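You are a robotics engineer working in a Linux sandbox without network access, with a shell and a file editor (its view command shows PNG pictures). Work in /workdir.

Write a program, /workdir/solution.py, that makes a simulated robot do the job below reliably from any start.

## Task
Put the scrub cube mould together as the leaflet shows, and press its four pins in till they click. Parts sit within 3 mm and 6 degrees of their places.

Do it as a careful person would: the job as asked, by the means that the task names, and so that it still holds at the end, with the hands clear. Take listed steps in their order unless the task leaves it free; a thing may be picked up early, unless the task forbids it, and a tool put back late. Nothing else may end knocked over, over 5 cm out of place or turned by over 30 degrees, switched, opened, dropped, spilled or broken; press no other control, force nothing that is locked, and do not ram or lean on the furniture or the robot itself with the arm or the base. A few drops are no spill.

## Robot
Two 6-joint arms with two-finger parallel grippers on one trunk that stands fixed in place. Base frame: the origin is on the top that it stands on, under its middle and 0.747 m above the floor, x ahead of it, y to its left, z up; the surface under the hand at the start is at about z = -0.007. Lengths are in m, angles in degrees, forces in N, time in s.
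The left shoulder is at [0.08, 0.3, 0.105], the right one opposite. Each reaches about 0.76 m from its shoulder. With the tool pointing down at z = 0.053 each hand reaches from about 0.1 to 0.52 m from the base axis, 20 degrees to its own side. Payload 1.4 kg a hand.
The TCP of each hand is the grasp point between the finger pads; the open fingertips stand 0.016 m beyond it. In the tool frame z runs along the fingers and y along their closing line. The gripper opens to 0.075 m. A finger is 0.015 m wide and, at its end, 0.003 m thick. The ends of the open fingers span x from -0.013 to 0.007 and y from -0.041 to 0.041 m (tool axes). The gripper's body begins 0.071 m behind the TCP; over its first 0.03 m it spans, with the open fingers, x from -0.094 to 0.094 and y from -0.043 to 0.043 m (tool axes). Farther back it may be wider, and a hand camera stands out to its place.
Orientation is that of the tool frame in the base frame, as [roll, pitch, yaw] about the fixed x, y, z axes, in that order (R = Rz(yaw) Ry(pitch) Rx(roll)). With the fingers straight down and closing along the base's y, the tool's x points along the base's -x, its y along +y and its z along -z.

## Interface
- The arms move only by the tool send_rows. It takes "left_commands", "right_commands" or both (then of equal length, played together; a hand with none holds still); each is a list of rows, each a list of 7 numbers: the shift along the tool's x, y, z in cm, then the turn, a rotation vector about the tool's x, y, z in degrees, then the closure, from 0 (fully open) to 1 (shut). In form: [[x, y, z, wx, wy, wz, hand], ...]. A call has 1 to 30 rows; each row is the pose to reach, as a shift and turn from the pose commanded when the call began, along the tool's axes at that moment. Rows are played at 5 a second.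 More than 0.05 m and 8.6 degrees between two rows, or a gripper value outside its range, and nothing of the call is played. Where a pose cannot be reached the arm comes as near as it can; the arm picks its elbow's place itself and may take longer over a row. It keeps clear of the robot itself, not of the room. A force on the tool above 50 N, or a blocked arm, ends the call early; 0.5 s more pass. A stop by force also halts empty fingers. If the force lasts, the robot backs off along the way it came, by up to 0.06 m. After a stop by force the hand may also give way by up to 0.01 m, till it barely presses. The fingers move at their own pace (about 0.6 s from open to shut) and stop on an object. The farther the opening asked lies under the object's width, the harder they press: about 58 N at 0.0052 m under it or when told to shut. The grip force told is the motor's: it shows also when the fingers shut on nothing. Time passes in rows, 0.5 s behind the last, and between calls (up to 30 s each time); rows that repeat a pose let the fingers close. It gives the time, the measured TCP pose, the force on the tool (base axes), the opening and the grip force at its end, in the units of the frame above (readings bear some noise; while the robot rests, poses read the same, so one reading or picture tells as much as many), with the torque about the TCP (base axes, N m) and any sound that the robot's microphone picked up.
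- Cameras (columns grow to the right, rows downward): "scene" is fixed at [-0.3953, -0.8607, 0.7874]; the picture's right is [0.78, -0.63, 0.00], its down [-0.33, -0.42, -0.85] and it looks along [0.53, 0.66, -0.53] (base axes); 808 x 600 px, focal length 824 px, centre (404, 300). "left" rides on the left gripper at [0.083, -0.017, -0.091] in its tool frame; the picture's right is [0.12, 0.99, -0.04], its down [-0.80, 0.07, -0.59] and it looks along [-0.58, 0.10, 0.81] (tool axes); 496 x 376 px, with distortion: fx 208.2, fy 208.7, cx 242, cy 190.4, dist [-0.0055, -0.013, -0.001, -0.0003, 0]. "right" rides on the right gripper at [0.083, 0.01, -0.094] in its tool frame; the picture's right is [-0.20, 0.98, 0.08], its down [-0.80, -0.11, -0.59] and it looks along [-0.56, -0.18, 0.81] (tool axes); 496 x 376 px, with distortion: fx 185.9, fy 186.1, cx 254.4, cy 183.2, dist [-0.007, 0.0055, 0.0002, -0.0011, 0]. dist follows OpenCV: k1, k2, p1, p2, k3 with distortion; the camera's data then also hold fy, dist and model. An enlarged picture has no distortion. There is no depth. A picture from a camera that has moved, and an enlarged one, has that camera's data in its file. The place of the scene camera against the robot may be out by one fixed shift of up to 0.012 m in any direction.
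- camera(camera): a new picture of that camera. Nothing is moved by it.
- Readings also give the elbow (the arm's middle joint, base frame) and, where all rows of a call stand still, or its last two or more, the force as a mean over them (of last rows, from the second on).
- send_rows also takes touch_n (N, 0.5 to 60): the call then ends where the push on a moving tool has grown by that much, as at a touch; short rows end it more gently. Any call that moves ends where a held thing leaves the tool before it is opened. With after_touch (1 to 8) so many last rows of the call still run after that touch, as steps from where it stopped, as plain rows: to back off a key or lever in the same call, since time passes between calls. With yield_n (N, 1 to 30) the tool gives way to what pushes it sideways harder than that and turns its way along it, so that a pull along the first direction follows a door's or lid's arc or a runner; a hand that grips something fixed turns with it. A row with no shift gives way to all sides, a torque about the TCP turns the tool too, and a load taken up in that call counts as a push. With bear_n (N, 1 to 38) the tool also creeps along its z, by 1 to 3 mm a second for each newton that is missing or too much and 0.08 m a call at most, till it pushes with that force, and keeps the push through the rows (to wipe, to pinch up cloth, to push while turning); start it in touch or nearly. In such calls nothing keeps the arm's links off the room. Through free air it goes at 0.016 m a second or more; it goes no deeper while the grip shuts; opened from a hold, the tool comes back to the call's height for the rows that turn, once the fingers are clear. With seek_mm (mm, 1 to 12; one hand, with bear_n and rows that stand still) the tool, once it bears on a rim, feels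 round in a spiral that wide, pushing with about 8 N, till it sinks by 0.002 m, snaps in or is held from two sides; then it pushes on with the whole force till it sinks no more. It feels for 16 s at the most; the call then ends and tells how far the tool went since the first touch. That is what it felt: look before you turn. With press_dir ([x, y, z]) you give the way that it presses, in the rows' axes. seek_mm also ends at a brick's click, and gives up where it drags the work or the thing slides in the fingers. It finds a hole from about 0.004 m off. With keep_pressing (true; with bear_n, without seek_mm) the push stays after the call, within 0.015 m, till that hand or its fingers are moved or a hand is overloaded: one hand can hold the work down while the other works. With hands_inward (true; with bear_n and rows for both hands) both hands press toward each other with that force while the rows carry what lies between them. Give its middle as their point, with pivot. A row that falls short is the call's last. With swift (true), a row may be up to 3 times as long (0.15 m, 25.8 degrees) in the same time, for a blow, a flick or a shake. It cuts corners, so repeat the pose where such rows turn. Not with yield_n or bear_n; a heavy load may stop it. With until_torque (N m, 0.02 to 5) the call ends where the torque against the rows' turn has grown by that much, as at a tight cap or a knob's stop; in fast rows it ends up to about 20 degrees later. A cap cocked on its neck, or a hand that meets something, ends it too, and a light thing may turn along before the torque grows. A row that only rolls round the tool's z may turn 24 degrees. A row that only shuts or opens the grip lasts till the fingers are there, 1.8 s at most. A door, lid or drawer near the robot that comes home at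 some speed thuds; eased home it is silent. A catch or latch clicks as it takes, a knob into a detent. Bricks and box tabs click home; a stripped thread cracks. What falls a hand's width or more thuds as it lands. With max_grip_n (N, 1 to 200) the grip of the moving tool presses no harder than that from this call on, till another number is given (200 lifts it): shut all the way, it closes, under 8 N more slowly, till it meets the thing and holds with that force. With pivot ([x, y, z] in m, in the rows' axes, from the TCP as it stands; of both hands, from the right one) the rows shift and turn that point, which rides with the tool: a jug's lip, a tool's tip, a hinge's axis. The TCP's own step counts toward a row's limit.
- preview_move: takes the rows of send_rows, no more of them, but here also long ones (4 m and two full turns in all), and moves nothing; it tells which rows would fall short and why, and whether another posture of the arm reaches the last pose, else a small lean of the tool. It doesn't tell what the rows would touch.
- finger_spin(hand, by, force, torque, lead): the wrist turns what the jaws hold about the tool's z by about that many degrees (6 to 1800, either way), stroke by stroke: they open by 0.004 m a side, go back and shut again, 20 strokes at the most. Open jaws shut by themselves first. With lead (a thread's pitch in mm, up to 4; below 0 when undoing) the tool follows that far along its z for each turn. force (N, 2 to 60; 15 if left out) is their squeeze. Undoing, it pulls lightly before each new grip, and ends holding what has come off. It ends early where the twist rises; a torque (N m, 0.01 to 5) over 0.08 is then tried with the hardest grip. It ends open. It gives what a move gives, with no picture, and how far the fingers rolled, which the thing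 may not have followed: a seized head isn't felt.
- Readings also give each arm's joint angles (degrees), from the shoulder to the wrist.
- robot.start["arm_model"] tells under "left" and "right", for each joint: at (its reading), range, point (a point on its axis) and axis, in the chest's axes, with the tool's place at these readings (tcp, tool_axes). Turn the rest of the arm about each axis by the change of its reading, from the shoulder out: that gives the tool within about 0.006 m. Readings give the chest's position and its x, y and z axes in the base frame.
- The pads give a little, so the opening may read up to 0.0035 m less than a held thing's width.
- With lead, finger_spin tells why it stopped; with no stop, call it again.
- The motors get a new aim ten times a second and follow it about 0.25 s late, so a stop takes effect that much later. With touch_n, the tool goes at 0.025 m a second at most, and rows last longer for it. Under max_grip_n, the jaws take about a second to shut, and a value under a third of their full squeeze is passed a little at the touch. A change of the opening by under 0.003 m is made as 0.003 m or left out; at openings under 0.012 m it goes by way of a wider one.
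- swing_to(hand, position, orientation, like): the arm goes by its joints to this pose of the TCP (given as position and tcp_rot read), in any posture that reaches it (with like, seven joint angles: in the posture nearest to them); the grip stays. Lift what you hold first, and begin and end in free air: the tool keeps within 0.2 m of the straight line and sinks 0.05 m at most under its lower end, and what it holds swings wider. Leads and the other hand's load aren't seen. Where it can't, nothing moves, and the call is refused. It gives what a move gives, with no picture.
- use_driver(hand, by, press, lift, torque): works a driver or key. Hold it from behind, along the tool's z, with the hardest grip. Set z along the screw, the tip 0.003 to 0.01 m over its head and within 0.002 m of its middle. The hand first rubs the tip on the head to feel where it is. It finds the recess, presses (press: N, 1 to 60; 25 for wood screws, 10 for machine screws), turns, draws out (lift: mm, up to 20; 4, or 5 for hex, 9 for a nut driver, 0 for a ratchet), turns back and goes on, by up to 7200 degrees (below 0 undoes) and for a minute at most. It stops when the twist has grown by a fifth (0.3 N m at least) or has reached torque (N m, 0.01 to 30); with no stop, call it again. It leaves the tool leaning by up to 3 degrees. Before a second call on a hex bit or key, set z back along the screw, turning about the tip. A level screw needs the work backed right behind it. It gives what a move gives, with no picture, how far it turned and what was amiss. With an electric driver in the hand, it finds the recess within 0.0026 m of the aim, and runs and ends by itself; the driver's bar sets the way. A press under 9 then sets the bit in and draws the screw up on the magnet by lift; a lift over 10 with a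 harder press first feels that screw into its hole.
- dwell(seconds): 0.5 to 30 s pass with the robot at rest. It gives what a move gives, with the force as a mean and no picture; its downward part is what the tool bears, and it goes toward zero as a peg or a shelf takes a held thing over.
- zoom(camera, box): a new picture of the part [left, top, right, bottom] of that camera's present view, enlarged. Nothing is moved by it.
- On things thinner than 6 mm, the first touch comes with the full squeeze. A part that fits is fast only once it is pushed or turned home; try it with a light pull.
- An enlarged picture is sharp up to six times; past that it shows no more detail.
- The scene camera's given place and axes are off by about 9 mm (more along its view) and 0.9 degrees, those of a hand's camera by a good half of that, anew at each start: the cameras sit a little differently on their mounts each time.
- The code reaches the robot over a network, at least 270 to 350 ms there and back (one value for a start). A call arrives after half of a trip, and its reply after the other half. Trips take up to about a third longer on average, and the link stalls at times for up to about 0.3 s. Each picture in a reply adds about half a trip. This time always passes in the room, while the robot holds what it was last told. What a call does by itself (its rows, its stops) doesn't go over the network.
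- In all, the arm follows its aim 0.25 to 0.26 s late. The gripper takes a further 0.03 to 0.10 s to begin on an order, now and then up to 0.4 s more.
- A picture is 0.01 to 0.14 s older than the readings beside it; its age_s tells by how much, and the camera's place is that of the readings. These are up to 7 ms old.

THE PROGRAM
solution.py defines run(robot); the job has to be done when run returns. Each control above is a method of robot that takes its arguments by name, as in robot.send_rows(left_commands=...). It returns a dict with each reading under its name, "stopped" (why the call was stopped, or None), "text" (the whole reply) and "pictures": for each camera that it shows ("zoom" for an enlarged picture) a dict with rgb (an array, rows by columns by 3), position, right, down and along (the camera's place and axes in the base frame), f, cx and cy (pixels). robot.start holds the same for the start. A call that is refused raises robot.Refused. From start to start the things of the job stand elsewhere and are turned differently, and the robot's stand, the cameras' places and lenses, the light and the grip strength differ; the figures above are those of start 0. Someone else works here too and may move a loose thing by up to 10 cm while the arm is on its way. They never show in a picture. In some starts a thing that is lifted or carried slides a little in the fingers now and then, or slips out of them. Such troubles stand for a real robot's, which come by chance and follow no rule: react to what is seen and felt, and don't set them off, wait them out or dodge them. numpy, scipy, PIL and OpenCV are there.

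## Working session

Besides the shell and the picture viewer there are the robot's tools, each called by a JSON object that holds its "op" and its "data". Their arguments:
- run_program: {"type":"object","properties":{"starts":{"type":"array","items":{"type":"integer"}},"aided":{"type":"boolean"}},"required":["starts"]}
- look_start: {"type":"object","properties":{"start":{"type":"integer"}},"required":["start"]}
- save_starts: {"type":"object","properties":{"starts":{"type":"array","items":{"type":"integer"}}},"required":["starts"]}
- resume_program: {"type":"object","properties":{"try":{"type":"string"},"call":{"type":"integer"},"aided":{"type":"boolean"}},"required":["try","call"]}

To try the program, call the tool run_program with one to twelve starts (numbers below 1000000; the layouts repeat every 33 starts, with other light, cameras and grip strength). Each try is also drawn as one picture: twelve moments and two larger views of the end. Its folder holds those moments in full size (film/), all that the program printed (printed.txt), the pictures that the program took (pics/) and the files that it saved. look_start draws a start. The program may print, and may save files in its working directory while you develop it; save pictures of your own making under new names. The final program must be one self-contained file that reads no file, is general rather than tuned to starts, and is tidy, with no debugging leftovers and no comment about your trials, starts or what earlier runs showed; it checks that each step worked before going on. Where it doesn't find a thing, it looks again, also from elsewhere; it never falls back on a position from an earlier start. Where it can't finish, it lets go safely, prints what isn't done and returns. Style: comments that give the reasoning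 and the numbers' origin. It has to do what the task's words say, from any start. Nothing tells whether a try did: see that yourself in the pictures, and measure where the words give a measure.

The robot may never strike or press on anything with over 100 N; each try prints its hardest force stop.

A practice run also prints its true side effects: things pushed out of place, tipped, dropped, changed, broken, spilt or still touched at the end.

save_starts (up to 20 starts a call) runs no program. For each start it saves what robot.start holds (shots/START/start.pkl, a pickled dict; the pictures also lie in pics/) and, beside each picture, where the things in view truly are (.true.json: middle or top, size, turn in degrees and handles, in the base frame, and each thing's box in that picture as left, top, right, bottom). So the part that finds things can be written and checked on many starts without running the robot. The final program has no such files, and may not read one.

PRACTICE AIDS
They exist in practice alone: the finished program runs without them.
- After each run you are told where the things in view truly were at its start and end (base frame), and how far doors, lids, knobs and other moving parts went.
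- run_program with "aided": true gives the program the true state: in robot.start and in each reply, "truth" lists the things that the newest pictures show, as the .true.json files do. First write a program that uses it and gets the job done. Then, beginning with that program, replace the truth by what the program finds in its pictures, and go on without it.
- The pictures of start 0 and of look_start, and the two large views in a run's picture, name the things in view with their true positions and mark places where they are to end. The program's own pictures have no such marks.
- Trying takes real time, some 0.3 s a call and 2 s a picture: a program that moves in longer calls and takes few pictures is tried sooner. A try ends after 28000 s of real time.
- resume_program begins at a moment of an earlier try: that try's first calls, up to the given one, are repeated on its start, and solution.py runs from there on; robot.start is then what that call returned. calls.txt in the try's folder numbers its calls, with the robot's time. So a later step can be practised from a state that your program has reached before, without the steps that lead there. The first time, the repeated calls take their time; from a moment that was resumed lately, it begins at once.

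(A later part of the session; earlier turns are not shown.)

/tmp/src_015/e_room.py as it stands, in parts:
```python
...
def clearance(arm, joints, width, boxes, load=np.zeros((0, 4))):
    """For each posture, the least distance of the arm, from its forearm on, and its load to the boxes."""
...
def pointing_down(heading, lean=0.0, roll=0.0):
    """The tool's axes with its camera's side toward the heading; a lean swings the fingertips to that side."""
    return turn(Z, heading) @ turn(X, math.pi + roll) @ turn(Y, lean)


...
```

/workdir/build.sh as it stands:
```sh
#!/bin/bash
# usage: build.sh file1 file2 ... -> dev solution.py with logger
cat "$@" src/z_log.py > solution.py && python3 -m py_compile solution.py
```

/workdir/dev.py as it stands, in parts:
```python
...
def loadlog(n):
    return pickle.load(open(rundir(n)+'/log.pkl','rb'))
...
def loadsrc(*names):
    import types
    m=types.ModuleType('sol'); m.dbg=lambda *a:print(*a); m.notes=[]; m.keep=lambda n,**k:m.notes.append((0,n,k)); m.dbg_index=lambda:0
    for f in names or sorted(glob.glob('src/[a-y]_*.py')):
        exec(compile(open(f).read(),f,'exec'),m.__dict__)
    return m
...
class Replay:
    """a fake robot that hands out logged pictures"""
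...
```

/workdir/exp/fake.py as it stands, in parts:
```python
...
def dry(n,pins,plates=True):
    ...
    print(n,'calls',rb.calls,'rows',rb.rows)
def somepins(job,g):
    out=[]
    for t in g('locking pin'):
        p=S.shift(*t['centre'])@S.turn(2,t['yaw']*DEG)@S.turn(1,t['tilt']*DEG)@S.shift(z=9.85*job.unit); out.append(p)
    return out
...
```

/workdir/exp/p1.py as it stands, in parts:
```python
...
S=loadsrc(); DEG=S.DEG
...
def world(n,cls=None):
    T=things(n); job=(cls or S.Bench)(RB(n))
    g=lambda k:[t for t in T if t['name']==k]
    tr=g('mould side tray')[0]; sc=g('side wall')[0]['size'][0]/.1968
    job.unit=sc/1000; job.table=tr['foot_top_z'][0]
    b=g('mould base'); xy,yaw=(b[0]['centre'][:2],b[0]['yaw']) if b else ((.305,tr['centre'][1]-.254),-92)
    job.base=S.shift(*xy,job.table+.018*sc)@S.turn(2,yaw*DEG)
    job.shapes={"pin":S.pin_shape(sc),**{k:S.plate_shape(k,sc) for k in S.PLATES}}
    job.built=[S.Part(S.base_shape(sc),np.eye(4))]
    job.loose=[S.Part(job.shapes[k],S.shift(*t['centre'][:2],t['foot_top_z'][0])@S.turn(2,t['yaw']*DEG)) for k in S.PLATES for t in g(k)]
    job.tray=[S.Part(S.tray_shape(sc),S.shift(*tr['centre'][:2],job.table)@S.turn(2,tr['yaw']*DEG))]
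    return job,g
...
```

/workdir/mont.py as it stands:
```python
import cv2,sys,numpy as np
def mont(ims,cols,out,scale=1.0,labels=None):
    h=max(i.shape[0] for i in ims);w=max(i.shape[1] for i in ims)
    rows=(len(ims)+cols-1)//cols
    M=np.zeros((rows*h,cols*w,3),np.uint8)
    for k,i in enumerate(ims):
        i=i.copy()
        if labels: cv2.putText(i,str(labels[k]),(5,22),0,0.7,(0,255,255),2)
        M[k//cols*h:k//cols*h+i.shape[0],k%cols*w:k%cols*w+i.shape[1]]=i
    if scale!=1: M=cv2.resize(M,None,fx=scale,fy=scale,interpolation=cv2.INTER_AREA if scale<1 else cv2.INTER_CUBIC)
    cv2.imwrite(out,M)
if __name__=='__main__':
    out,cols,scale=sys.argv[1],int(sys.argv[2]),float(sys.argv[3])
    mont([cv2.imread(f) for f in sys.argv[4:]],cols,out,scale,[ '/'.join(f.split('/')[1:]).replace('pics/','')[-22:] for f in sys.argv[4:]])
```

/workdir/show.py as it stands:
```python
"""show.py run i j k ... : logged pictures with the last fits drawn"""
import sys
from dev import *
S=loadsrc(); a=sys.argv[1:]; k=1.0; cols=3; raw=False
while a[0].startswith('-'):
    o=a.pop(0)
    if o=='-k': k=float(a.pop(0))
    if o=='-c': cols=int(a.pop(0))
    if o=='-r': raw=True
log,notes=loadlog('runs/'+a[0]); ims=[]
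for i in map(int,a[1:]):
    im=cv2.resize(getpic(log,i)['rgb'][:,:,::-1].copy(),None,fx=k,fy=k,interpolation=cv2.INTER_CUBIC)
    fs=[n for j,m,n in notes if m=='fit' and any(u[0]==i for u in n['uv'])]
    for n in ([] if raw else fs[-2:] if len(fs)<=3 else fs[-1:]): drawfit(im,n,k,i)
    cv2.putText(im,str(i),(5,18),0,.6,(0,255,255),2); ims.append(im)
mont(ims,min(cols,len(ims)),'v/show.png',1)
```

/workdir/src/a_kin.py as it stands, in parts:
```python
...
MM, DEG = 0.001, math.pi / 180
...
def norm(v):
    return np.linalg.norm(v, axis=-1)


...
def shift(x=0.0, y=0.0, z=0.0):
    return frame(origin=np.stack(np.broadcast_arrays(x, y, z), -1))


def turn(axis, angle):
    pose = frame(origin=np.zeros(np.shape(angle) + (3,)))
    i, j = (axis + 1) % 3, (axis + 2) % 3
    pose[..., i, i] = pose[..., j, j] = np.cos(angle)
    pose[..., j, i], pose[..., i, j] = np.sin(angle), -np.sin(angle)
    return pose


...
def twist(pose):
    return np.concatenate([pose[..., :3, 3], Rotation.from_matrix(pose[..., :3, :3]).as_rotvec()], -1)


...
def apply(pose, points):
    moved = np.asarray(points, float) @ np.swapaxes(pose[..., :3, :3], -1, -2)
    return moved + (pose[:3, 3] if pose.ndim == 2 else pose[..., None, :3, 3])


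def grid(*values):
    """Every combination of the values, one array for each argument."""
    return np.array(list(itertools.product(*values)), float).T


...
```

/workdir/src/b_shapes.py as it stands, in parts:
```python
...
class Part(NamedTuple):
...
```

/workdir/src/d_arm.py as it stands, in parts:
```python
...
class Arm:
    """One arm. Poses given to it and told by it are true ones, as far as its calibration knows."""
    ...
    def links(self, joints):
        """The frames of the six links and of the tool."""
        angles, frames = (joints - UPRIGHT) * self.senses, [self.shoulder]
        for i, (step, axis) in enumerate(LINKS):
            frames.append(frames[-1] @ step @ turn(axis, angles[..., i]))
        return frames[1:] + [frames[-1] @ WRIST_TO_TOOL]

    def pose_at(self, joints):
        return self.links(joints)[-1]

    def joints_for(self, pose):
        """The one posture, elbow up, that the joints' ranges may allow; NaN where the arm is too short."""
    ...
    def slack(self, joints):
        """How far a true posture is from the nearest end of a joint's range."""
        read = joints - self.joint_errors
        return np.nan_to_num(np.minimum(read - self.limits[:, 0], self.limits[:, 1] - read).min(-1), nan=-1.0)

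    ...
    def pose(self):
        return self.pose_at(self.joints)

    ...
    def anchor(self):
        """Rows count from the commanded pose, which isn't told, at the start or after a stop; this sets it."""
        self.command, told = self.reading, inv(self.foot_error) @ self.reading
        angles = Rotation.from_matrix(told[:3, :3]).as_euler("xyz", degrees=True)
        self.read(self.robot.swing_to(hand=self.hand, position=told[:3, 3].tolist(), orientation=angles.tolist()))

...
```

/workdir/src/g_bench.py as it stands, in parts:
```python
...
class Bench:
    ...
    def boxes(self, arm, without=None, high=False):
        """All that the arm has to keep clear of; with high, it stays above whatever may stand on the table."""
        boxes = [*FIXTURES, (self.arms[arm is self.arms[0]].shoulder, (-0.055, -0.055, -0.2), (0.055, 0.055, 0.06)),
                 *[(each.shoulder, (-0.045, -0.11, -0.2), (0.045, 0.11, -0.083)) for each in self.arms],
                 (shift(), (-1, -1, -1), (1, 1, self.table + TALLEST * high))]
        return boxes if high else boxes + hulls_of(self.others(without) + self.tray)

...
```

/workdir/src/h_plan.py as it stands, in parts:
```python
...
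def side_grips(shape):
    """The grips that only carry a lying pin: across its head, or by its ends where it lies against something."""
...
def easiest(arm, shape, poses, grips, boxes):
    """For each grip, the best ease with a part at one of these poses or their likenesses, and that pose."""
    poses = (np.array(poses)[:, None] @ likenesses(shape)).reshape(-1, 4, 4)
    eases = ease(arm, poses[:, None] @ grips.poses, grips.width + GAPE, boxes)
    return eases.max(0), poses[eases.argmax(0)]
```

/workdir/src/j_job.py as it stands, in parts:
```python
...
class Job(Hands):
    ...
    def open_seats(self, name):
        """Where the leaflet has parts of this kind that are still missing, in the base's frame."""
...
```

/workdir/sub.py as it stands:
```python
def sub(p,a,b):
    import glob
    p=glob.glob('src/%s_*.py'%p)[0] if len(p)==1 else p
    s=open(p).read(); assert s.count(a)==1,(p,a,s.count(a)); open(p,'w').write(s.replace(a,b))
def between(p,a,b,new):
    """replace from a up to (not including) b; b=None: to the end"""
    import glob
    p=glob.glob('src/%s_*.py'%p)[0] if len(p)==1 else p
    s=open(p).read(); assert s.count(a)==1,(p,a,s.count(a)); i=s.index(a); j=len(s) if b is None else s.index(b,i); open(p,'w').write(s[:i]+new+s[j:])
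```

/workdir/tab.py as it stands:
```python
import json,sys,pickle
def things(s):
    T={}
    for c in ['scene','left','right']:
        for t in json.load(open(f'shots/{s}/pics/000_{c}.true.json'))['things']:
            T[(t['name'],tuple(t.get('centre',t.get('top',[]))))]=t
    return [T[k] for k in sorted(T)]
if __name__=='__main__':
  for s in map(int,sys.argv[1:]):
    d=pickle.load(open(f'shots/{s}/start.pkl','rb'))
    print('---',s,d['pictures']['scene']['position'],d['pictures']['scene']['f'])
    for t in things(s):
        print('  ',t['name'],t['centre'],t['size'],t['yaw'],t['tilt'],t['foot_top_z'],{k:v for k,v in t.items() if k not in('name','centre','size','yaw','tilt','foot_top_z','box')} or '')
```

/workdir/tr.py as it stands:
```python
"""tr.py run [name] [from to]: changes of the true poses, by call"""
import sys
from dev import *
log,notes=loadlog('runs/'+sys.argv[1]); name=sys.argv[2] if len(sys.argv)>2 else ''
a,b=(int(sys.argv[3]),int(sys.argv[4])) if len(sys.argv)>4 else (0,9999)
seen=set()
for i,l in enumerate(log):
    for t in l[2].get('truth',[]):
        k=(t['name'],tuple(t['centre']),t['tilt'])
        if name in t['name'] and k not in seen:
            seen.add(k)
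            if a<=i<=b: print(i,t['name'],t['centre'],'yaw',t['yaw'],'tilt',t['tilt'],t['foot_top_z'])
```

```bash
cd /workdir && cat > exp/fake2.py <<'E'
import sys,time; sys.path.insert(0,'exp')
from fake import *
np.set_printoptions(precision=0)
for n in map(int,sys.argv[1:]):
    out=[]
    S.dbg=lambda *a: out.append(('%s%s(%s)'%(a[2][0],a[6],a[3]) if a[0]=='MOVE' else 'RELAY-%s(%s,w%d)'%(a[1][0],a[2],a[4]))) if a[0] in('MOVE','RELAY') else None
    keepjob=[]
    def pins(job,g): keepjob.append(job); return somepins(job,g)
    import io,contextlib
    try:
        with contextlib.redirect_stdout(io.StringIO()): dry(n,pins,False)
        res='ok'
    except (S.Setback,AssertionError) as e:
        job=keepjob[0]; res='FAIL %s '%e+' '.join('%s%s'%((S.inv(job.tray[0].pose)@p.pose)[:3,3]*1000,(S.inv(job.tray[0].pose)@p.pose)[:3,2]*100) for p in job.loose)
    print(n,' '.join(out),res,flush=True)
E
(OMP_NUM_THREADS=1 python3 exp/fake2.py $(seq 1 19) > /tmp/f1.txt 2>&1 &) ; OMP_NUM_THREADS=1 python3 exp/fake2.py $(seq 20 39) > /tmp/f2.txt 2>&1; sleep 20; cat /tmp/f1.txt /tmp/f2.txt
```

```text
1 l20(-1.4) FAIL no arm can carry a pin to its place [  18. -136.    8.][ 19. -98.   0.] [-42. -94.  17.][72. 68. 14.]
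2 l20(-1.0) l58(-10.2) RELAY-l(-9.6,w18) l62(-9.2) RELAY-l(-13.9,w18) l62(-6.7) ok
3 r20(-1.5) RELAY-l(-13.1,w18) l66(-8.6) l54(-7.0) FAIL no arm can carry a pin to its place [  31. -142.   12.][ 10. -97. -21.]
4 l20(-1.0) l0(-0.0) RELAY-l(-10.8,w18) l62(-9.5) RELAY-l(-13.5,w18) l62(-7.8) ok
5 l20(-1.0) RELAY-l(-9.1,w18) l58(-6.8) RELAY-l(-10.1,w18) l58(-6.8) RELAY-l(-14.2,w53) l62(-6.4) ok
6 r20(-1.0) l62(-10.3) FAIL no arm can carry a pin to its place [  22. -127.   10.][ 68. -71. -19.] [-123. -110.   10.][-89. -40. -21.]
7 l0(-0.3) l0(-0.0) RELAY-l(-9.8,w17) l62(-8.8) RELAY-l(-12.9,w17) l58(-7.3) ok
8 l10(-0.5) l0(-0.0) RELAY-l(-14.2,w52) l66(-7.2) ok
9 l10(-0.5) l0(-0.0) FAIL no arm can carry a pin to its place [  30. -147.    9.][  -7. -100.    0.]
10 l10(-0.5) l0(-0.0) FAIL no arm can carry a pin to its place [ 17. -97.  17.][  0. 100.  -2.]
11 l20(-1.0) l0(-0.0) l0(-0.0) FAIL no arm can carry a pin to its place [ -81. -116.   20.][99. 10.  0.]
12 r20(-1.0) l10(-0.5) RELAY-l(-12.0,w18) l62(-9.3) FAIL no arm can carry a pin to its place [ -71. -148.    9.][  -7. -100.    0.]
13 r20(-1.0) RELAY-l(-15.1,w16) l62(-10.2) RELAY-l(-16.1,w16) l62(-9.3) FAIL no arm can carry a pin to its place [  22. -134.    8.][ 96. -28.   0.]
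14 l0(-0.5) l54(-5.5) RELAY-l(-10.5,w18) l54(-9.3) RELAY-l(-11.7,w18) l58(-6.7) ok
15 l20(-1.0) l0(-0.0) FAIL no arm can carry a pin to its place [  12. -145.    9.][  -5. -100.    0.]
16 l20(-1.0) l0(-0.0) l0(-0.0) l62(-7.8) ok
17 l20(-1.2) l10(-0.5) l0(-0.0) l66(-10.1) ok
18 l20(-1.0) RELAY-l(-12.5,w18) l58(-11.3) RELAY-l(-13.2,w18) l62(-9.3) FAIL no arm can carry a pin to its place [  15. -149.   16.][  5. -93.  36.]
19 l30(-1.5) l10(-0.5) RELAY-l(-11.2,w17) l62(-9.5) FAIL no arm can carry a pin to its place [-122.  -32.    9.][ 28. -96.   0.]
20 l20(-1.0) l0(-0.1) RELAY-l(-10.8,w18) l66(-9.1) FAIL no arm can carry a pin to its place [ -21. -100.   19.][-5. 99.  9.]
21 r20(-1.0) l10(-0.5) RELAY-l(-14.6,w17) l62(-9.8) FAIL no arm can carry a pin to its place [ -17. -149.    8.][ 82. -57.   0.]
22 l30(-1.5) l10(-0.5) FAIL no arm can carry a pin to its place [ -78. -152.    9.][  -9. -100.    0.]
23 l20(-1.0) l54(-7.0) RELAY-l(-12.4,w17) l58(-7.6) ok
24 l0(-0.5) l0(-0.3) l62(-7.7) l54(-6.5) ok
25 l20(-1.0) l0(-0.0) RELAY-l(-12.7,w17) l62(-9.7) RELAY-l(-12.8,w17) l58(-7.3) ok
26 l10(-0.5) l0(-0.0) l0(-0.0) l54(-6.7) ok
27 l30(-1.5) l10(-0.7) FAIL no arm can carry a pin to its place [  10. -164.    9.][   9. -100.    0.] [ -74. -104.   18.][-22.  97.  -3.]
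28 l30(-1.5) l10(-0.5) RELAY-l(-13.7,w17) l62(-10.0) RELAY-l(-13.7,w17) l62(-7.6) ok
29 l10(-0.5) RELAY-l(-13.7,w17) l62(-10.0) FAIL no arm can carry a pin to its place [ 13. -63.  13.][-98.  17.   0.]
30 l10(-0.7) l0(-0.0) l54(-7.0) RELAY-l(-11.0,w17) l54(-6.8) ok
31 r20(-1.1) l54(-7.1) l54(-7.5) FAIL no arm can carry a pin to its place [  -6. -126.   10.][ 95. -27. -17.]
32 l10(-0.5) RELAY-l(-10.7,w17) l46(-6.3) RELAY-l(-12.5,w17) l62(-8.7) FAIL no arm can carry a pin to its place [ -15. -127.   11.][  9. -97. -21.]
33 r20(-1.1) l10(-0.5) l0(-0.0) ok
34 l20(-1.4) RELAY-l(-13.5,w16) l62(-10.2) FAIL no arm can carry a pin to its place [   0. -184.    8.][-21. -98.   0.] [-42. -94.  17.][72. 68. 14.]
35 l20(-1.0) l58(-6.5) l62(-7.5) RELAY-l(-13.6,w18) l62(-6.7) ok
36 r20(-1.5) RELAY-l(-10.3,w18) l66(-8.6) FAIL no arm can carry a pin to its place [  29. -143.   12.][ -9. -97. -21.]
37 l20(-1.0) l0(-0.0) RELAY-l(-11.4,w18) l62(-10.4) FAIL no arm can carry a pin to its place [-27. -70.  14.][-17. -98.   0.]
38 l20(-1.0) RELAY-l(-9.1,w18) l58(-7.4) RELAY-l(-10.1,w18) l62(-7.0) RELAY-l(-14.2,w53) l62(-6.4) ok
39 r20(-1.0) RELAY-l(-15.1,w16) l62(-10.2) RELAY-l(-16.9,w16) l62(-10.0) FAIL no arm can carry a pin to its place [-121. -113.   10.][-80. -56. -21.]
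```

```bash
cd /workdir && cat > exp/g1.py <<'E'
import sys,time; sys.path.insert(0,'exp')
from fake import *
MM=S.MM; np.set_printoptions(precision=0,suppress=True)
def pinworld(n):
    job,g=world(n,S.Job)
    for name in S.PLATES:
        while job.open_seats(name): job.built.append(S.Part(job.shapes[name],job.open_seats(name)[0]))
    job.loose=[S.Part(job.shapes['pin'],p) for p in somepins(job,g)]
    return job
if __name__=='__main__':
  for n in map(int,sys.argv[1:]):
    job=pinworld(n); sh=job.shapes['pin']; u=sh.unit
    for pin in list(job.loose):
        if abs(pin.pose[2,2])>.8: continue
        keep=job.loose; job.loose=[]
        base=max(S.easiest(a,sh,[pin.pose],g,job.boxes(a))[0].max() for a in job.arms for g in S.side_grips(sh))
        if base==-np.inf:
            along,side,lean,spin=S.grid((0,-8*u,8*u),(-90*DEG,90*DEG),np.arange(-70,71,10)*DEG,np.arange(0,360,15)*DEG)
            T=pin.pose@S.turn(2,spin)@S.shift(z=along)@S.pointing_down(0,side+lean)@S.PINCH
            out=[]
            for a in job.arms:
                lo=a.joints_for(T); ok=(T[:,2,2]<-.3)&(np.abs(T[:,2,1])<.1)
                k1=ok&(a.slack(lo)>S.SLACK); k2=k1&(a.slack(a.joints_for(S.shift(z=.05)@T))>S.SLACK); k3=k1&(a.slack(a.joints_for(S.shift(z=.025)@T))>S.SLACK)
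                if not k1.any(): out.append(a.hand[0]+': -'); continue
                B=job.boxes(a); w=sh.thickness+S.GAPE
                c=np.array([S.clearance(a,lo[k1],w,b) for b in ([],B[:2],B[2:5],B[5:6],B[6:])]); j=c.min(0).argmax()
                out.append('%s: n%d/%d/%d self,fix,foot,table,things %s lean %d'%(a.hand[0],k1.sum(),k3.sum(),k2.sum(),c[:,j]*1000,np.degrees(np.arccos(-T[k1][j,2,2]))))
            print(n,pin.pose[:3,3]*1000,pin.pose[:3,2]*100,*out)
        job.loose=keep
E
python3 exp/g1.py $(seq 1 39)
```

```text
1 [167. 264.   5.] [-100.   -9.    0.] l: n56/53/45 self,fix,foot,table,things [-0. -0. -0. -0. -6.] lean 19 r: -
1 [214. 320.  14.] [ 60. -79.  14.] l: n61/59/56 self,fix,foot,table,things [16. 16. 16. 10. -9.] lean 7 r: n3/3/3 self,fix,foot,table,things [ 30.  30.  30. -33. -17.] lean 62
3 [119. 226.   8.] [-96. -20. -21.] l: n57/57/57 self,fix,foot,table,things [-1. -1. -1. -1. -2.] lean 7 r: n36/33/28 self,fix,foot,table,things [ 30.  30. -17.   4.   9.] lean 32
6 [129. 206.   4.] [-64. -74. -19.] l: n59/59/59 self,fix,foot,table,things [-0. -0. -2. -0. -2.] lean 1 r: n20/19/18 self,fix,foot,table,things [30. 30. -4.  2.  5.] lean 10
6 [134. 352.   4.] [-47.  86. -21.] l: n58/58/58 self,fix,foot,table,things [-9. -9. -9. -9. -9.] lean 28 r: n4/3/3 self,fix,foot,table,things [ 30.  30.  -9. -24. -26.] lean 57
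9 [180. 351.   9.] [-99.  10.   0.] l: n56/53/50 self,fix,foot,table,things [-4. -4. -4. -4. -9.] lean 19 r: -
10 [213. 365.   8.] [100.   0.  -2.] l: n44/41/38 self,fix,foot,table,things [  3.   3.   3.   3. -10.] lean 10 r: -
12 [181. 311.   7.] [-99.  14.   0.] l: n46/40/34 self,fix,foot,table,things [-8. -8. -8. -8. -8.] lean 19 r: -
13 [135. 217.   4.] [-17. -98.   0.] l: n60/59/55 self,fix,foot,table,things [0. 0. 0. 0. 0.] lean 29 r: n18/18/18 self,fix,foot,table,things [30. 11.  1.  0.  7.] lean 40
15 [175. 307.   0.] [-99.  16.   0.] l: n43/37/31 self,fix,foot,table,things [-12. -12. -12. -12. -12.] lean 19 r: -
18 [135. 268.   7.] [-93. -10.  36.] l: n50/47/33 self,fix,foot,table,things [-12. -12. -12. -12. -12.] lean 31 r: -
19 [275. 380.   3.] [-97. -26.   0.] l: n28/27/25 self,fix,foot,table,things [30. 30. 30.  3. -2.] lean 0 r: -
20 [174. 300.  11.] [98. 16.  9.] l: n45/40/32 self,fix,foot,table,things [  0.   0.   0.   0. -12.] lean 24 r: -
21 [140. 239.  -1.] [-57. -82.   0.] l: n61/61/61 self,fix,foot,table,things [-6. -6. -6. -6. -6.] lean 19 r: n18/17/15 self,fix,foot,table,things [ 30.  22. -14.   1.  17.] lean 29
22 [191. 330.   4.] [-98.  17.   0.] l: n53/50/47 self,fix,foot,table,things [-1. -1. -1. -1. -5.] lean 19 r: -
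27 [147. 288.   9.] [-100.   -0.    0.] l: n41/35/28 self,fix,foot,table,things [ -9.  -9.  -9.  -9. -15.] lean 29 r: -
27 [214. 366.  18.] [99. 14. -3.] l: n34/33/31 self,fix,foot,table,things [  9.   9.   9.   9. -11.] lean 12 r: -
29 [253. 364.  11.] [26. 97.  0.] l: n60/60/57 self,fix,foot,table,things [30. 30. 30.  5. -7.] lean 29 r: n7/6/6 self,fix,foot,table,things [ 30.  30.  30.  -4. -21.] lean 49
31 [180. 251.   1.] [-32. -93. -17.] l: n61/61/61 self,fix,foot,table,things [10. 10. 10.  5. -2.] lean 19 r: n16/15/15 self,fix,foot,table,things [30. 30. 15.  2. -2.] lean 30
32 [196. 373.   8.] [-98.  -2. -21.] l: n54/53/50 self,fix,foot,table,things [11. 11. 11.  5. -6.] lean 17 r: -
34 [121. 287.   5.] [-95.  31.   0.] l: n33/33/30 self,fix,foot,table,things [-19. -19. -19. -22. -22.] lean 49 r: -
34 [214. 320.  14.] [ 60. -79.  14.] l: n61/59/56 self,fix,foot,table,things [16. 16. 16. 10. -9.] lean 7 r: n3/3/3 self,fix,foot,table,things [ 30.  30.  30. -33. -17.] lean 62
36 [118. 228.   8.] [-98.  -2. -21.] l: n56/56/55 self,fix,foot,table,things [ 4.  4.  4.  4. -2.] lean 7 r: -
37 [262. 362.  11.] [-97.  26.   0.] l: n44/42/41 self,fix,foot,table,things [19. 19. 19.  7.  0.] lean 20 r: -
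39 [131. 350.   4.] [-63.  75. -21.] l: n57/57/57 self,fix,foot,table,things [ -5.  -5.  -5.  -5. -10.] lean 28 r: n3/1/0 self,fix,foot,table,things [ 30.  30.  -7. -25. -25.] lean 57
```

```bash
cd /workdir && python3 show.py -r -k 0.9 -c 3 015_start10 284 291 293 286 302 305
```

```text
Traceback (most recent call last):
  File "/workdir/show.py", line 12, in <module>
    im=cv2.resize(getpic(log,i)['rgb'][:,:,::-1].copy(),None,fx=k,fy=k,interpolation=cv2.INTER_CUBIC)
                  ~~~~~~^^^^^^^
  File "/workdir/dev.py", line 15, in getpic
    return dec(list(log[i][2]['pictures'].values())[0])
               ~~~~~~~~~~~~~~~~~~~~~~~~~~~~~~~~~~~~^^^
IndexError: list index out of range
```

View /workdir/v/show.png

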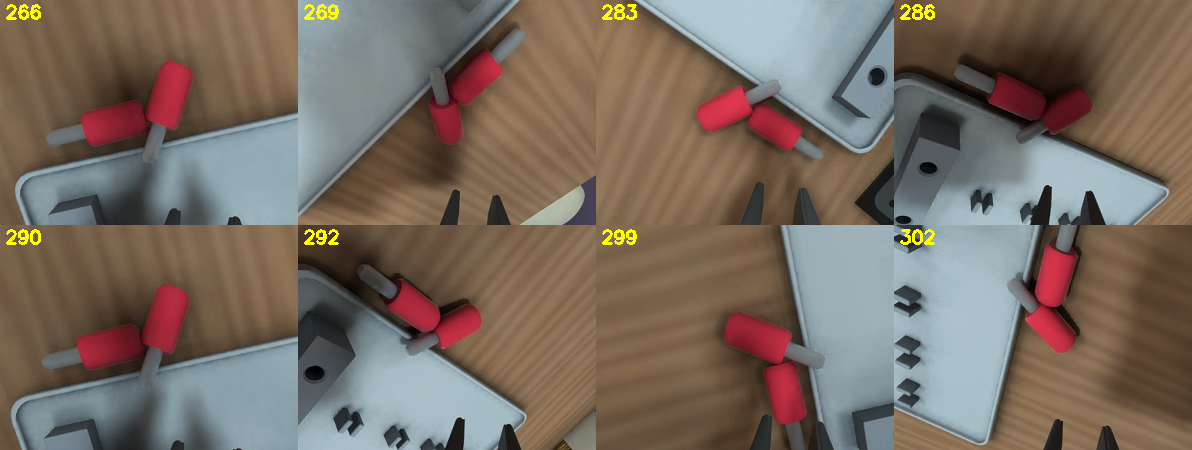

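```bash
cd /workdir && python3 show.py -r -k 0.9 -c 3 015_start10 289 291 293 286 302 305 && grep -n "pin" runs/015_start10/printed.txt | head -5; python3 tr.py 015_start10 "locking pin" 0 10
```

```text
233:[289]   pin [213.58 312.32  34.51] [0.02 0.   1.  ] share 0.76 [ 0.02 -0.02] [0.49 0.49]
234:[293]   pin [193.01 359.14   8.06] [ 0.   -1.   -0.02] share 0.81 [0.19 0.69] [0.07 0.07]
235:[298]   pin [235.53 406.42  31.76] [ 0.01 -0.02  1.  ] share 0.93 [ 0.02 -0.02] [0.83 0.83]
236:[305]   pin [192.03 494.93  11.3 ] [0.03 0.98 0.21] share 0.82 [0.82 0.  ] [0.29 0.29]
237:[305] MOVE pin left -0.0 [235.53 406.42  31.76] lean 0 [82.92 87.89 31.42]
0 locking pin [0.246, 0.403, 0.021] yaw 70.0 tilt 0 [-0.004, 0.046]
0 locking pin [0.203, 0.365, 0.008] yaw 0.0 tilt 91 [-0.005, 0.021]
0 locking pin [0.223, 0.308, 0.025] yaw -90.0 tilt 0 [0.0, 0.05]
8 locking pin [0.204, 0.48, 0.008] yaw -36.0 tilt 79 [-0.008, 0.024]
```

View /workdir/v/show.png

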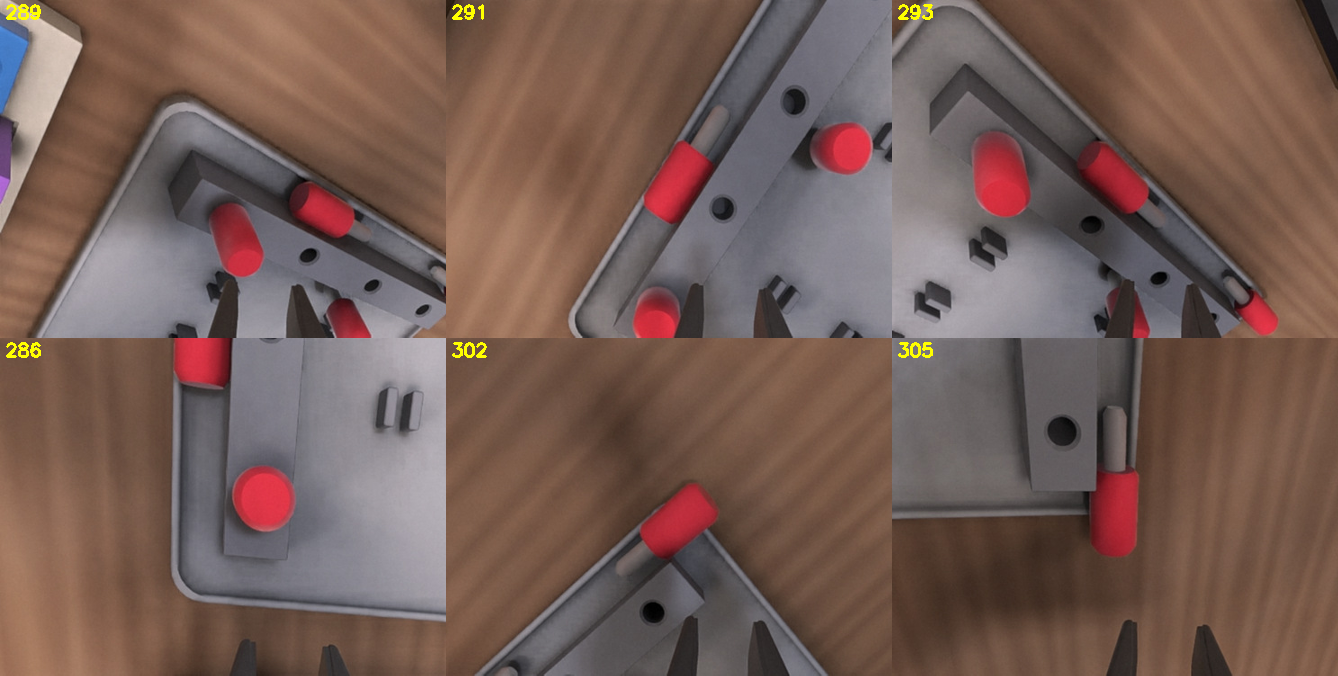

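```bash
cd /workdir && python3 - <<'E'
from sub import *
between('exp/fake.py','def somepins(',"if __name__",'''def somepins(job,g,flip=0):
    import json
    out=[]; n=job.n; rng=np.random.default_rng(n+100*flip)
    for t in g('locking pin'):
        hs=np.arange(0,360,3.); tilt=t['tilt']*DEG; L=25.6*job.unit; r=9.03*job.unit
        P=S.shift(*t['centre'])@S.turn(2,hs*DEG)@S.turn(1,tilt)
        # spin such that the body's x projects on the told yaw
        nrm=np.array([-np.sin(t['yaw']*DEG),np.cos(t['yaw']*DEG),0]); spin=np.arctan2(-(P[:,:3,0]@nrm),P[:,:3,1]@nrm)
        cost=np.zeros(len(hs))
        for c in('scene','left','right'):
            d=json.load(open(f'shots/{n}/pics/000_{c}.json'))
            for q in json.load(open(f'shots/{n}/pics/000_{c}.true.json'))['things']:
                if q['name']==t['name'] and q['centre']==t['centre']:
                    pts=(S.apply(P@S.turn(2,spin),S.grid((-r,r),(-r,r),(-L,L)).T)-d['position'])@np.c_[d['right'],d['down'],d['along']]
                    uv=pts[...,:2]/pts[...,2:]*d['f']; b=np.array(q['box'],float)
                    if b.min()>1 and b[2]<(806 if c=='scene' else 494) and b[3]<(598 if c=='scene' else 374): cost+=((np.ptp(uv,axis=1)-(b[2:]-b[:2]))**2).sum(1)/2
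        dev=np.abs((hs-t['yaw'])%180-90); cost+=2*np.log1p((dev/(2+abs(t['tilt']-90)))**2)
        P=P@S.shift(z=9.85*job.unit); pts=S.apply(S.inv(job.tray[0].pose)@P,job.shapes['pin'].points[::10])
        for lo,hi in job.tray[0].shape.hulls: cost+=np.maximum(np.minimum(pts-lo,hi-pts).min(-1).max(-1)/S.MM-.7,0)**2
        out.append(P[np.argmin(cost+rng.uniform(0,.01,len(hs)))])
    return out
''')
sub('exp/p1.py',"    g=lambda k:","    job.n=n; g=lambda k:")
E
python3 - <<'E'
import sys; sys.path.insert(0,'/workdir/exp'); import os; os.chdir('/workdir')
from g1 import *
for n in (3,10,11):
    for p in pinworld(n).loose: print(n,p.pose[:3,3]*1000,p.pose[:3,2]*100)
E
python3 exp/g1.py $(seq 1 39)
```

```text
Traceback (most recent call last):
  File "<stdin>", line 4, in <module>
  File "/workdir/exp/g1.py", line 8, in pinworld
    job.loose=[S.Part(job.shapes['pin'],p) for p in somepins(job,g)]
                                                    ~~~~~~~~^^^^^^^
  File "/workdir/exp/fake.py", line 55, in somepins
    uv=pts[...,:2]/pts[...,2:]*d['f']; b=np.array(q['box'],float)
                                                  ~^^^^^^^
KeyError: 'box'
Traceback (most recent call last):
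  File "/workdir/exp/g1.py", line 12, in <module>
    job=pinworld(n); sh=job.shapes['pin']; u=sh.unit
  File "/workdir/exp/g1.py", line 8, in pinworld
    job.loose=[S.Part(job.shapes['pin'],p) for p in somepins(job,g)]
                                                    ~~~~~~~~^^^^^^^
  File "/workdir/exp/fake.py", line 55, in somepins
    uv=pts[...,:2]/pts[...,2:]*d['f']; b=np.array(q['box'],float)
                                                  ~^^^^^^^
KeyError: 'box'
```

```bash
cd /workdir && python3 - <<'E'
import json
for c in ('scene','left','right'):
    for q in json.load(open(f'shots/3/pics/000_{c}.true.json'))['things']:
        if q['name']=='locking pin': print(c,q)
E
sed -i "s/if q\['name'\]==t\['name'\] and q\['centre'\]==t\['centre'\]:/if q['name']==t['name'] and q['centre']==t['centre'] and 'box' in q:/" exp/fake.py
python3 - <<'E'
import sys; sys.path.insert(0,'/workdir/exp'); import os; os.chdir('/workdir')
from g1 import *
for n in (3,10,11):
    for p in pinworld(n).loose: print(n,p.pose[:3,3]*1000,p.pose[:3,2]*100)
E
python3 exp/g1.py $(seq 1 39)
```

```text
scene {'name': 'locking pin', 'centre': [0.173, 0.401, 0.005], 'size': [0.019, 0.019, 0.054], 'yaw': 97.0, 'tilt': 90, 'foot_top_z': [-0.008, 0.019], 'box': [284, 215, 304, 232]}
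scene {'name': 'locking pin', 'centre': [0.209, 0.404, 0.009], 'size': [0.019, 0.019, 0.054], 'yaw': 161.0, 'tilt': 99, 'foot_top_z': [-0.008, 0.027], 'box': [302, 205, 313, 225]}
scene {'name': 'locking pin', 'centre': [0.129, 0.228, 0.01], 'size': [0.019, 0.019, 0.054], 'yaw': -168.0, 'tilt': 102, 'foot_top_z': [-0.005, 0.026], 'box': [291, 284, 324, 309]}
scene {'name': 'locking pin', 'centre': [0.172, 0.184, 0.033], 'size': [0.019, 0.019, 0.054], 'yaw': -84.0, 'tilt': 0, 'foot_top_z': [0.006, 0.06], 'box': [338, 276, 352, 299]}
left {'name': 'locking pin', 'centre': [0.173, 0.401, 0.005], 'size': [0.019, 0.019, 0.054], 'yaw': 97.0, 'tilt': 90, 'foot_top_z': [-0.008, 0.019]}
left {'name': 'locking pin', 'centre': [0.209, 0.404, 0.009], 'size': [0.019, 0.019, 0.054], 'yaw': 161.0, 'tilt': 99, 'foot_top_z': [-0.008, 0.027]}
left {'name': 'locking pin', 'centre': [0.129, 0.228, 0.01], 'size': [0.019, 0.019, 0.054], 'yaw': -168.0, 'tilt': 102, 'foot_top_z': [-0.005, 0.026]}
left {'name': 'locking pin', 'centre': [0.172, 0.184, 0.033], 'size': [0.019, 0.019, 0.054], 'yaw': -84.0, 'tilt': 0, 'foot_top_z': [0.006, 0.06]}
right {'name': 'locking pin', 'centre': [0.173, 0.401, 0.005], 'size': [0.019, 0.019, 0.054], 'yaw': 97.0, 'tilt': 90, 'foot_top_z': [-0.008, 0.019]}
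right {'name': 'locking pin', 'centre': [0.209, 0.404, 0.009], 'size': [0.019, 0.019, 0.054], 'yaw': 161.0, 'tilt': 99, 'foot_top_z': [-0.008, 0.027]}
right {'name': 'locking pin', 'centre': [0.129, 0.228, 0.01], 'size': [0.019, 0.019, 0.054], 'yaw': -168.0, 'tilt': 102, 'foot_top_z': [-0.005, 0.026]}
right {'name': 'locking pin', 'centre': [0.172, 0.184, 0.033], 'size': [0.019, 0.019, 0.054], 'yaw': -84.0, 'tilt': 0, 'foot_top_z': [0.006, 0.06]}
3 [126. 238.   8.] [-30.  93. -21.]
3 [172. 184.  43.] [  0.   0. 100.]
3 [179. 410.   5.] [54. 84.  0.]
3 [212. 414.   7.] [ 31.  94. -16.]
10 [204. 375.   8.] [10. 99. -2.]
10 [223. 308.  35.] [  0.   0. 100.]
10 [246. 403.  31.] [  0.   0. 100.]
11 [242. 436.  11.] [74. 67.  0.]
11 [250. 261.  36.] [  0.   0. 100.]
11 [254. 311.  36.] [  0.   0. 100.]
11 [258. 361.  36.] [  0.   0. 100.]
1 [177. 256.   5.] [ 10. -99.   0.] l: n63/63/60 self,fix,foot,table,things [ 2.  2.  2.  0. -1.] lean 29 r: n15/15/15 self,fix,foot,table,things [30. 30. 14.  1. -2.] lean 29
1 [208. 318.  14.] [-15. -98.  14.] l: n63/63/60 self,fix,foot,table,things [25. 25. 25. 11. -9.] lean 12 r: n9/9/8 self,fix,foot,table,things [30. 30. 30. 11. -9.] lean 42
2 [234. 276.  10.] [ 45. -89.   0.] l: n62/59/56 self,fix,foot,table,things [30. 30. 30.  8. -3.] lean 10 r: n12/10/9 self,fix,foot,table,things [ 30.  30.  30.   7. -15.] lean 40
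3 [126. 238.   8.] [-30.  93. -21.] l: n55/53/41 self,fix,foot,table,things [-12. -12. -12. -12. -13.] lean 37 r: n14/12/12 self,fix,foot,table,things [30. 30.  3.  3. -1.] lean 47
5 [289. 409.  14.] [59. 81.  0.] l: n30/30/27 self,fix,foot,table,things [30. 30. 30.  9. -1.] lean 0 r: n1/1/1 self,fix,foot,table,things [ 30.  30.  24. -53. -13.] lean 70
6 [128. 218.   4.] [-79.  58. -19.] l: n38/34/29 self,fix,foot,table,things [-6. -6. -6. -6. -7.] lean 19 r: n36/31/30 self,fix,foot,table,things [30. 30. -0.  3.  3.] lean 38
10 [204. 375.   8.] [10. 99. -2.] l: n61/59/56 self,fix,foot,table,things [ 25.  25.  25.   9. -10.] lean 28 r: n7/6/6 self,fix,foot,table,things [ 30.  30.  27.   1. -10.] lean 48
13 [133. 218.   4.] [-41. -91.   0.] l: n62/62/60 self,fix,foot,table,things [-1. -1. -1. -1. -1.] lean 0 r: n18/18/18 self,fix,foot,table,things [30. -6. -5.  0. 11.] lean 40
14 [152. 423.   8.] [-54. -84.   0.] l: n33/28/25 self,fix,foot,table,things [-3. -3. -3. -3. -3.] lean 10 r: n2/2/1 self,fix,foot,table,things [ 30.  30. -85. -53.   2.] lean 70
15 [187. 315.   0.] [16. 99.  0.] l: n64/64/63 self,fix,foot,table,things [ 5.  5.  5.  2. -2.] lean 19 r: n12/12/11 self,fix,foot,table,things [30. 30. 17.  1. -2.] lean 40
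20 [162. 288.  11.] [-16. -98.   9.] l: n59/59/59 self,fix,foot,table,things [ 1.  1.  1.  1. -4.] lean 35 r: n12/12/12 self,fix,foot,table,things [30. 30. -5. 12. -5.] lean 45
21 [140. 239.  -1.] [-54. -84.   0.] l: n62/62/62 self,fix,foot,table,things [-4. -4. -4. -4. -6.] lean 19 r: n18/17/15 self,fix,foot,table,things [ 30.  22. -13.   1.  16.] lean 29
23 [182. 321.   4.] [87. 50.  0.] l: n52/49/44 self,fix,foot,table,things [-7. -7. -7. -7. -7.] lean 10 r: n6/6/6 self,fix,foot,table,things [ 30.  30. -59. -36.  10.] lean 59
25 [186. 295.   0.] [-71.  71.   0.] l: n60/58/55 self,fix,foot,table,things [-6. -6. -6. -6. -6.] lean 29 r: n10/9/9 self,fix,foot,table,things [ 30.  30.  30.  -7. -13.] lean 49
27 [154. 298.   9.] [-26.  97.   0.] l: n61/61/61 self,fix,foot,table,things [-1. -1. -1. -1. -1.] lean 19 r: n12/12/12 self,fix,foot,table,things [30. 30. -4.  1. 10.] lean 40
27 [196. 358.  18.] [-74. -67.  -3.] l: n49/47/44 self,fix,foot,table,things [ 1.  1.  1.  1. -5.] lean 8 r: n6/6/6 self,fix,foot,table,things [ 30.  30. -53. -30.  -6.] lean 62
29 [253. 346.  11.] [ 26. -97.   0.] l: n68/68/66 self,fix,foot,table,things [30. 30. 30.  6. -6.] lean 10 r: n6/6/6 self,fix,foot,table,things [ 30.  30.  30. -27. -23.] lean 59
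34 [124. 278.   5.] [-71. -71.   0.] l: n59/59/54 self,fix,foot,table,things [-2. -2. -2. -2. -3.] lean 29 r: n14/12/12 self,fix,foot,table,things [ 30. -27. -39. -38.  30.] lean 59
34 [208. 318.  14.] [-15. -98.  14.] l: n63/63/60 self,fix,foot,table,things [25. 25. 25. 11. -9.] lean 12 r: n9/9/8 self,fix,foot,table,things [30. 30. 30. 11. -9.] lean 42
35 [231. 295.  10.] [21. 98.  0.] l: n66/66/63 self,fix,foot,table,things [30. 30. 30.  7. -4.] lean 29 r: n12/12/12 self,fix,foot,table,things [30. 30. 30.  7. -7.] lean 40
36 [134. 236.   8.] [ 57.  79. -21.] l: n58/58/58 self,fix,foot,table,things [-4. -5. -8. -4. -4.] lean 17 r: n14/12/12 self,fix,foot,table,things [ 30.  23. -16.   4.  -1.] lean 28
37 [267. 350.  11.] [-50. -87.   0.] l: n58/56/53 self,fix,foot,table,things [30. 30. 30.  7. -2.] lean 19 r: n8/7/6 self,fix,foot,table,things [ 30.  30.  30.  -4. -11.] lean 50
39 [193. 240.   7.] [10. 99.  0.] l: n65/65/62 self,fix,foot,table,things [25. 25. 25.  5. -6.] lean 29 r: n16/15/15 self,fix,foot,table,things [30. 30. 30.  6. -8.] lean 29
```

```bash
cd /workdir && cat > exp/e9.py <<'E'


def run(robot):
    arm = Arm(robot, "left"); arm.anchor()
    rng = np.random.default_rng(1); n = 0
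    while n < 260:
        bearing = rng.uniform(-95, 95) * DEG
        att = pointing_down(rng.uniform(0, 360) * DEG, rng.uniform(-45, 45) * DEG, rng.uniform(-10, 10) * DEG)
        r = np.linspace(0.19, 0.04, 22)
        poses = shift(arm.shoulder[0, 3] + r * np.cos(bearing), arm.shoulder[1, 3] + r * np.sin(bearing), rng.choice([0.02, 0.02, 0.045, 0.07])) @ att
        q = arm.joints_for(poses); ok = np.cumprod(arm.slack(q) > DEG).sum()
        if ok < 10 or clearance(arm, q[:1], 0.075, [])[0] < -0.005: continue
        rows = np.r_[arm.pose_at(np.linspace(arm.joints_for(arm.command), q[0], 9)[1:-1]), poses[:ok]]
        steps = twist(inv(arm.command) @ rows)
        if norm(steps[:, 3:]).max() > 172 * DEG: continue
        n += 1
        try:
            rep = robot.preview_move(left_commands=np.c_[steps[:, :3] * 100, steps[:, 3:] / DEG, np.full(len(rows), 0.6)].tolist())
            keep("prev", rows=rows, text=rep["text"])
        except robot.Refused as e:
            keep("prev", rows=rows, text="REFUSED " + str(e))
E
./build.sh src/[a-e]_*.py exp/e9.py
```

```text
(no output)
```

{"op": "run_program", "data": {"starts": [0], "aided": true}}

```text
start 0: the program ran to its end; ended at 89 s after 261 calls; force stops 0; side effects: none; picture: runs/016_start0/film.png
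truly, at the start (base frame, m): side wall middle [0.346, 0.238, 0.02], turned -92.0 degrees; side wall middle [0.387, 0.237, 0.02], turned 88.0 degrees; long divider middle [0.265, 0.241, 0.02], turned -92.0 degrees; long divider middle [0.306, 0.24, 0.02], turned -92.0 degrees; end wall middle [0.338, -0.289, 0.015], turned 85.0 degrees; end wall middle [0.383, -0.293, 0.015], turned 85.0 degrees; cross divider middle [0.216, -0.279, 0.015], turned 85.0 degrees; cross divider middle [0.241, -0.276, 0.015], turned 78.0 degrees; cross divider middle [0.296, -0.286, 0.015], turned 85.0 degrees; locking pin middle [0.222, 0.313, 0.026], turned -92.0 degrees; locking pin middle [0.221, 0.266, 0.026], turned -55.0 degrees; locking pin middle [0.219, 0.218, 0.026], turned 107.0 degrees; locking pin middle [0.218, 0.171, 0.026], turned -92.0 degrees; mould end tray middle [0.3, -0.286, 0.002], turned -95.0 degrees; mould side tray middle [0.303, 0.24, 0.007], turned -92.0 degrees; card pack middle [0.588, -0.309, 0.01], turned -90.0 degrees
truly, at the end (base frame, m): side wall middle [0.346, 0.238, 0.02], turned -92.0 degrees; side wall middle [0.387, 0.237, 0.02], turned 88.0 degrees; long divider middle [0.265, 0.241, 0.02], turned -92.0 degrees; long divider middle [0.306, 0.24, 0.02], turned -92.0 degrees; end wall middle [0.338, -0.289, 0.015], turned 85.0 degrees; end wall middle [0.383, -0.293, 0.015], turned 85.0 degrees; cross divider middle [0.216, -0.279, 0.015], turned 85.0 degrees; cross divider middle [0.241, -0.276, 0.015], turned 78.0 degrees; cross divider middle [0.296, -0.286, 0.015], turned 85.0 degrees; locking pin middle [0.222, 0.313, 0.026], turned -92.0 degrees; locking pin middle [0.221, 0.266, 0.026], turned -55.0 degrees; locking pin middle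 [0.219, 0.218, 0.026], turned 107.0 degrees; locking pin middle [0.218, 0.171, 0.026], turned -92.0 degrees; mould end tray middle [0.3, -0.286, 0.002], turned -95.0 degrees; mould side tray middle [0.303, 0.24, 0.007], turned -92.0 degrees; card pack middle [0.588, -0.309, 0.01], turned -90.0 degrees
```

```bash
cd /workdir && python3 - <<'E'
from dev import *
import re,collections
log,notes=loadlog('runs/016_start0')
c=collections.Counter(re.sub(r'[-\d.]+','#',k['text'])[:150] for _,n,k in notes)
for t,v in c.most_common(8): print(v,t)
print([k['text'] for _,n,k in notes if 'short' in k['text']][1][:900])
E
```

```text
26 left hand would fall short: row #, #, #, #, #, #, #, #, # (row #: the arm would meet the robot's body; short by # m and # degrees; no clear posture re
24 left hand would fall short: row #, #, #, #, #, #, #, #, #, #, #, #, #, #, # (row #: the arm would meet the robot's body; short by # m and # degrees; n
24 left hand would fall short: row #, #, #, #, #, #, #, #, #, #, # (row #: the arm would meet the robot's body; short by # m and # degrees; no clear post
24 left hand would fall short: row #, #, #, #, #, #, #, #, #, # (row #: the arm would meet the robot's body; short by # m and # degrees; no clear posture
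22 left hand would fall short: row #, #, #, #, #, #, #, #, #, #, #, # (row #: the arm would meet the robot's body; short by # m and # degrees; no clear p
21 left hand would fall short: row #, #, #, #, #, #, #, #, #, #, #, #, # (row #: the arm would meet the robot's body; short by # m and # degrees; no clea
18 left hand would fall short: row #, #, #, #, #, #, #, #, #, #, #, #, #, #, #, # (row #: the arm would meet the robot's body; short by # m and # degrees
18 left hand would fall short: row #, #, #, #, #, #, #, #, #, #, #, #, #, # (row #: the arm would meet the robot's body; short by # m and # degrees; no c
left hand would fall short: row 18, 19, 20, 21, 22, 23, 24, 25, 26, 27, 28, 29 (row 18: the arm would meet the robot's body; short by 0.01 m and 0.0 degrees; no clear posture reaches the last pose from here)
```

```bash
cd /workdir && cat > exp/g2.py <<'E'
import sys,re; sys.path.insert(0,'.')
from dev import *
import collections
S=loadsrc(); DEG=S.DEG; np.set_printoptions(precision=0,suppress=True)
log,notes=loadlog('runs/016_start0'); arm=S.Arm(Replay(log),'left')
D=[]; c=collections.Counter()
for _,n,k in notes:
    m=re.search(r'\(row (\d+): ([^;]*);',k['text']); c[m and m[2]]+=1
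    if m and 'meet' in m[2] and int(m[1])>8: D.append((k['rows'][int(m[1])-2],k['rows'][int(m[1])-1]))
    elif m: c['early']+=1
free=arm.joints_for(np.array([d[0] for d in D])); hit=arm.joints_for(np.array([d[1] for d in D]))
if __name__=='__main__':
    print(c)
    cf,ch=(S.clearance(arm,q,.075,[])*1000 for q in(free,hit))
    print(len(D),np.percentile(cf,[0,5,25,50,75,95,100]),np.percentile(ch,[0,5,25,50,75,95,100]))
    import matplotlib; matplotlib.use('Agg'); import matplotlib.pyplot as plt
    f,ax=plt.subplots(1,2,figsize=(11,4.5))
    T=arm.pose_at(free); L=arm.links(free)[1]
    # nearest point of the upper arm's axis in the tool frame at z=-90mm
    d=S.apply(S.inv(T)@L,[(0,0,0)])[:,0]*1000
    sc=ax[0].scatter(d[:,0],d[:,1],c=d[:,2]); plt.colorbar(sc); ax[0].axis('equal'); ax[0].grid()
    sc=ax[1].scatter(np.degrees(np.arctan2(d[:,1],d[:,0])),cf,c=d[:,2]); ax[1].grid()
    plt.savefig('v/g2.png',dpi=85)
E
python3 exp/g2.py
```

```text
Counter({"the arm would meet the robot's body": 259, 'early': 15, 'joint 6 at its end (1 is at the shoulder)': 1})
245 [-27. -22. -11.  -0.  10.  30.  30.] [-33. -27. -16.  -7.   6.  30.  30.]Traceback (most recent call last):
  File "/workdir/exp/g2.py", line 16, in <module>
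    import matplotlib; matplotlib.use('Agg'); import matplotlib.pyplot as plt
    ^^^^^^^^^^^^^^^^^
ModuleNotFoundError: No module named 'matplotlib'
```

View /workdir/v/g2.png

```text
The path /workdir/v/g2.png does not exist. Please provide a valid path.
```

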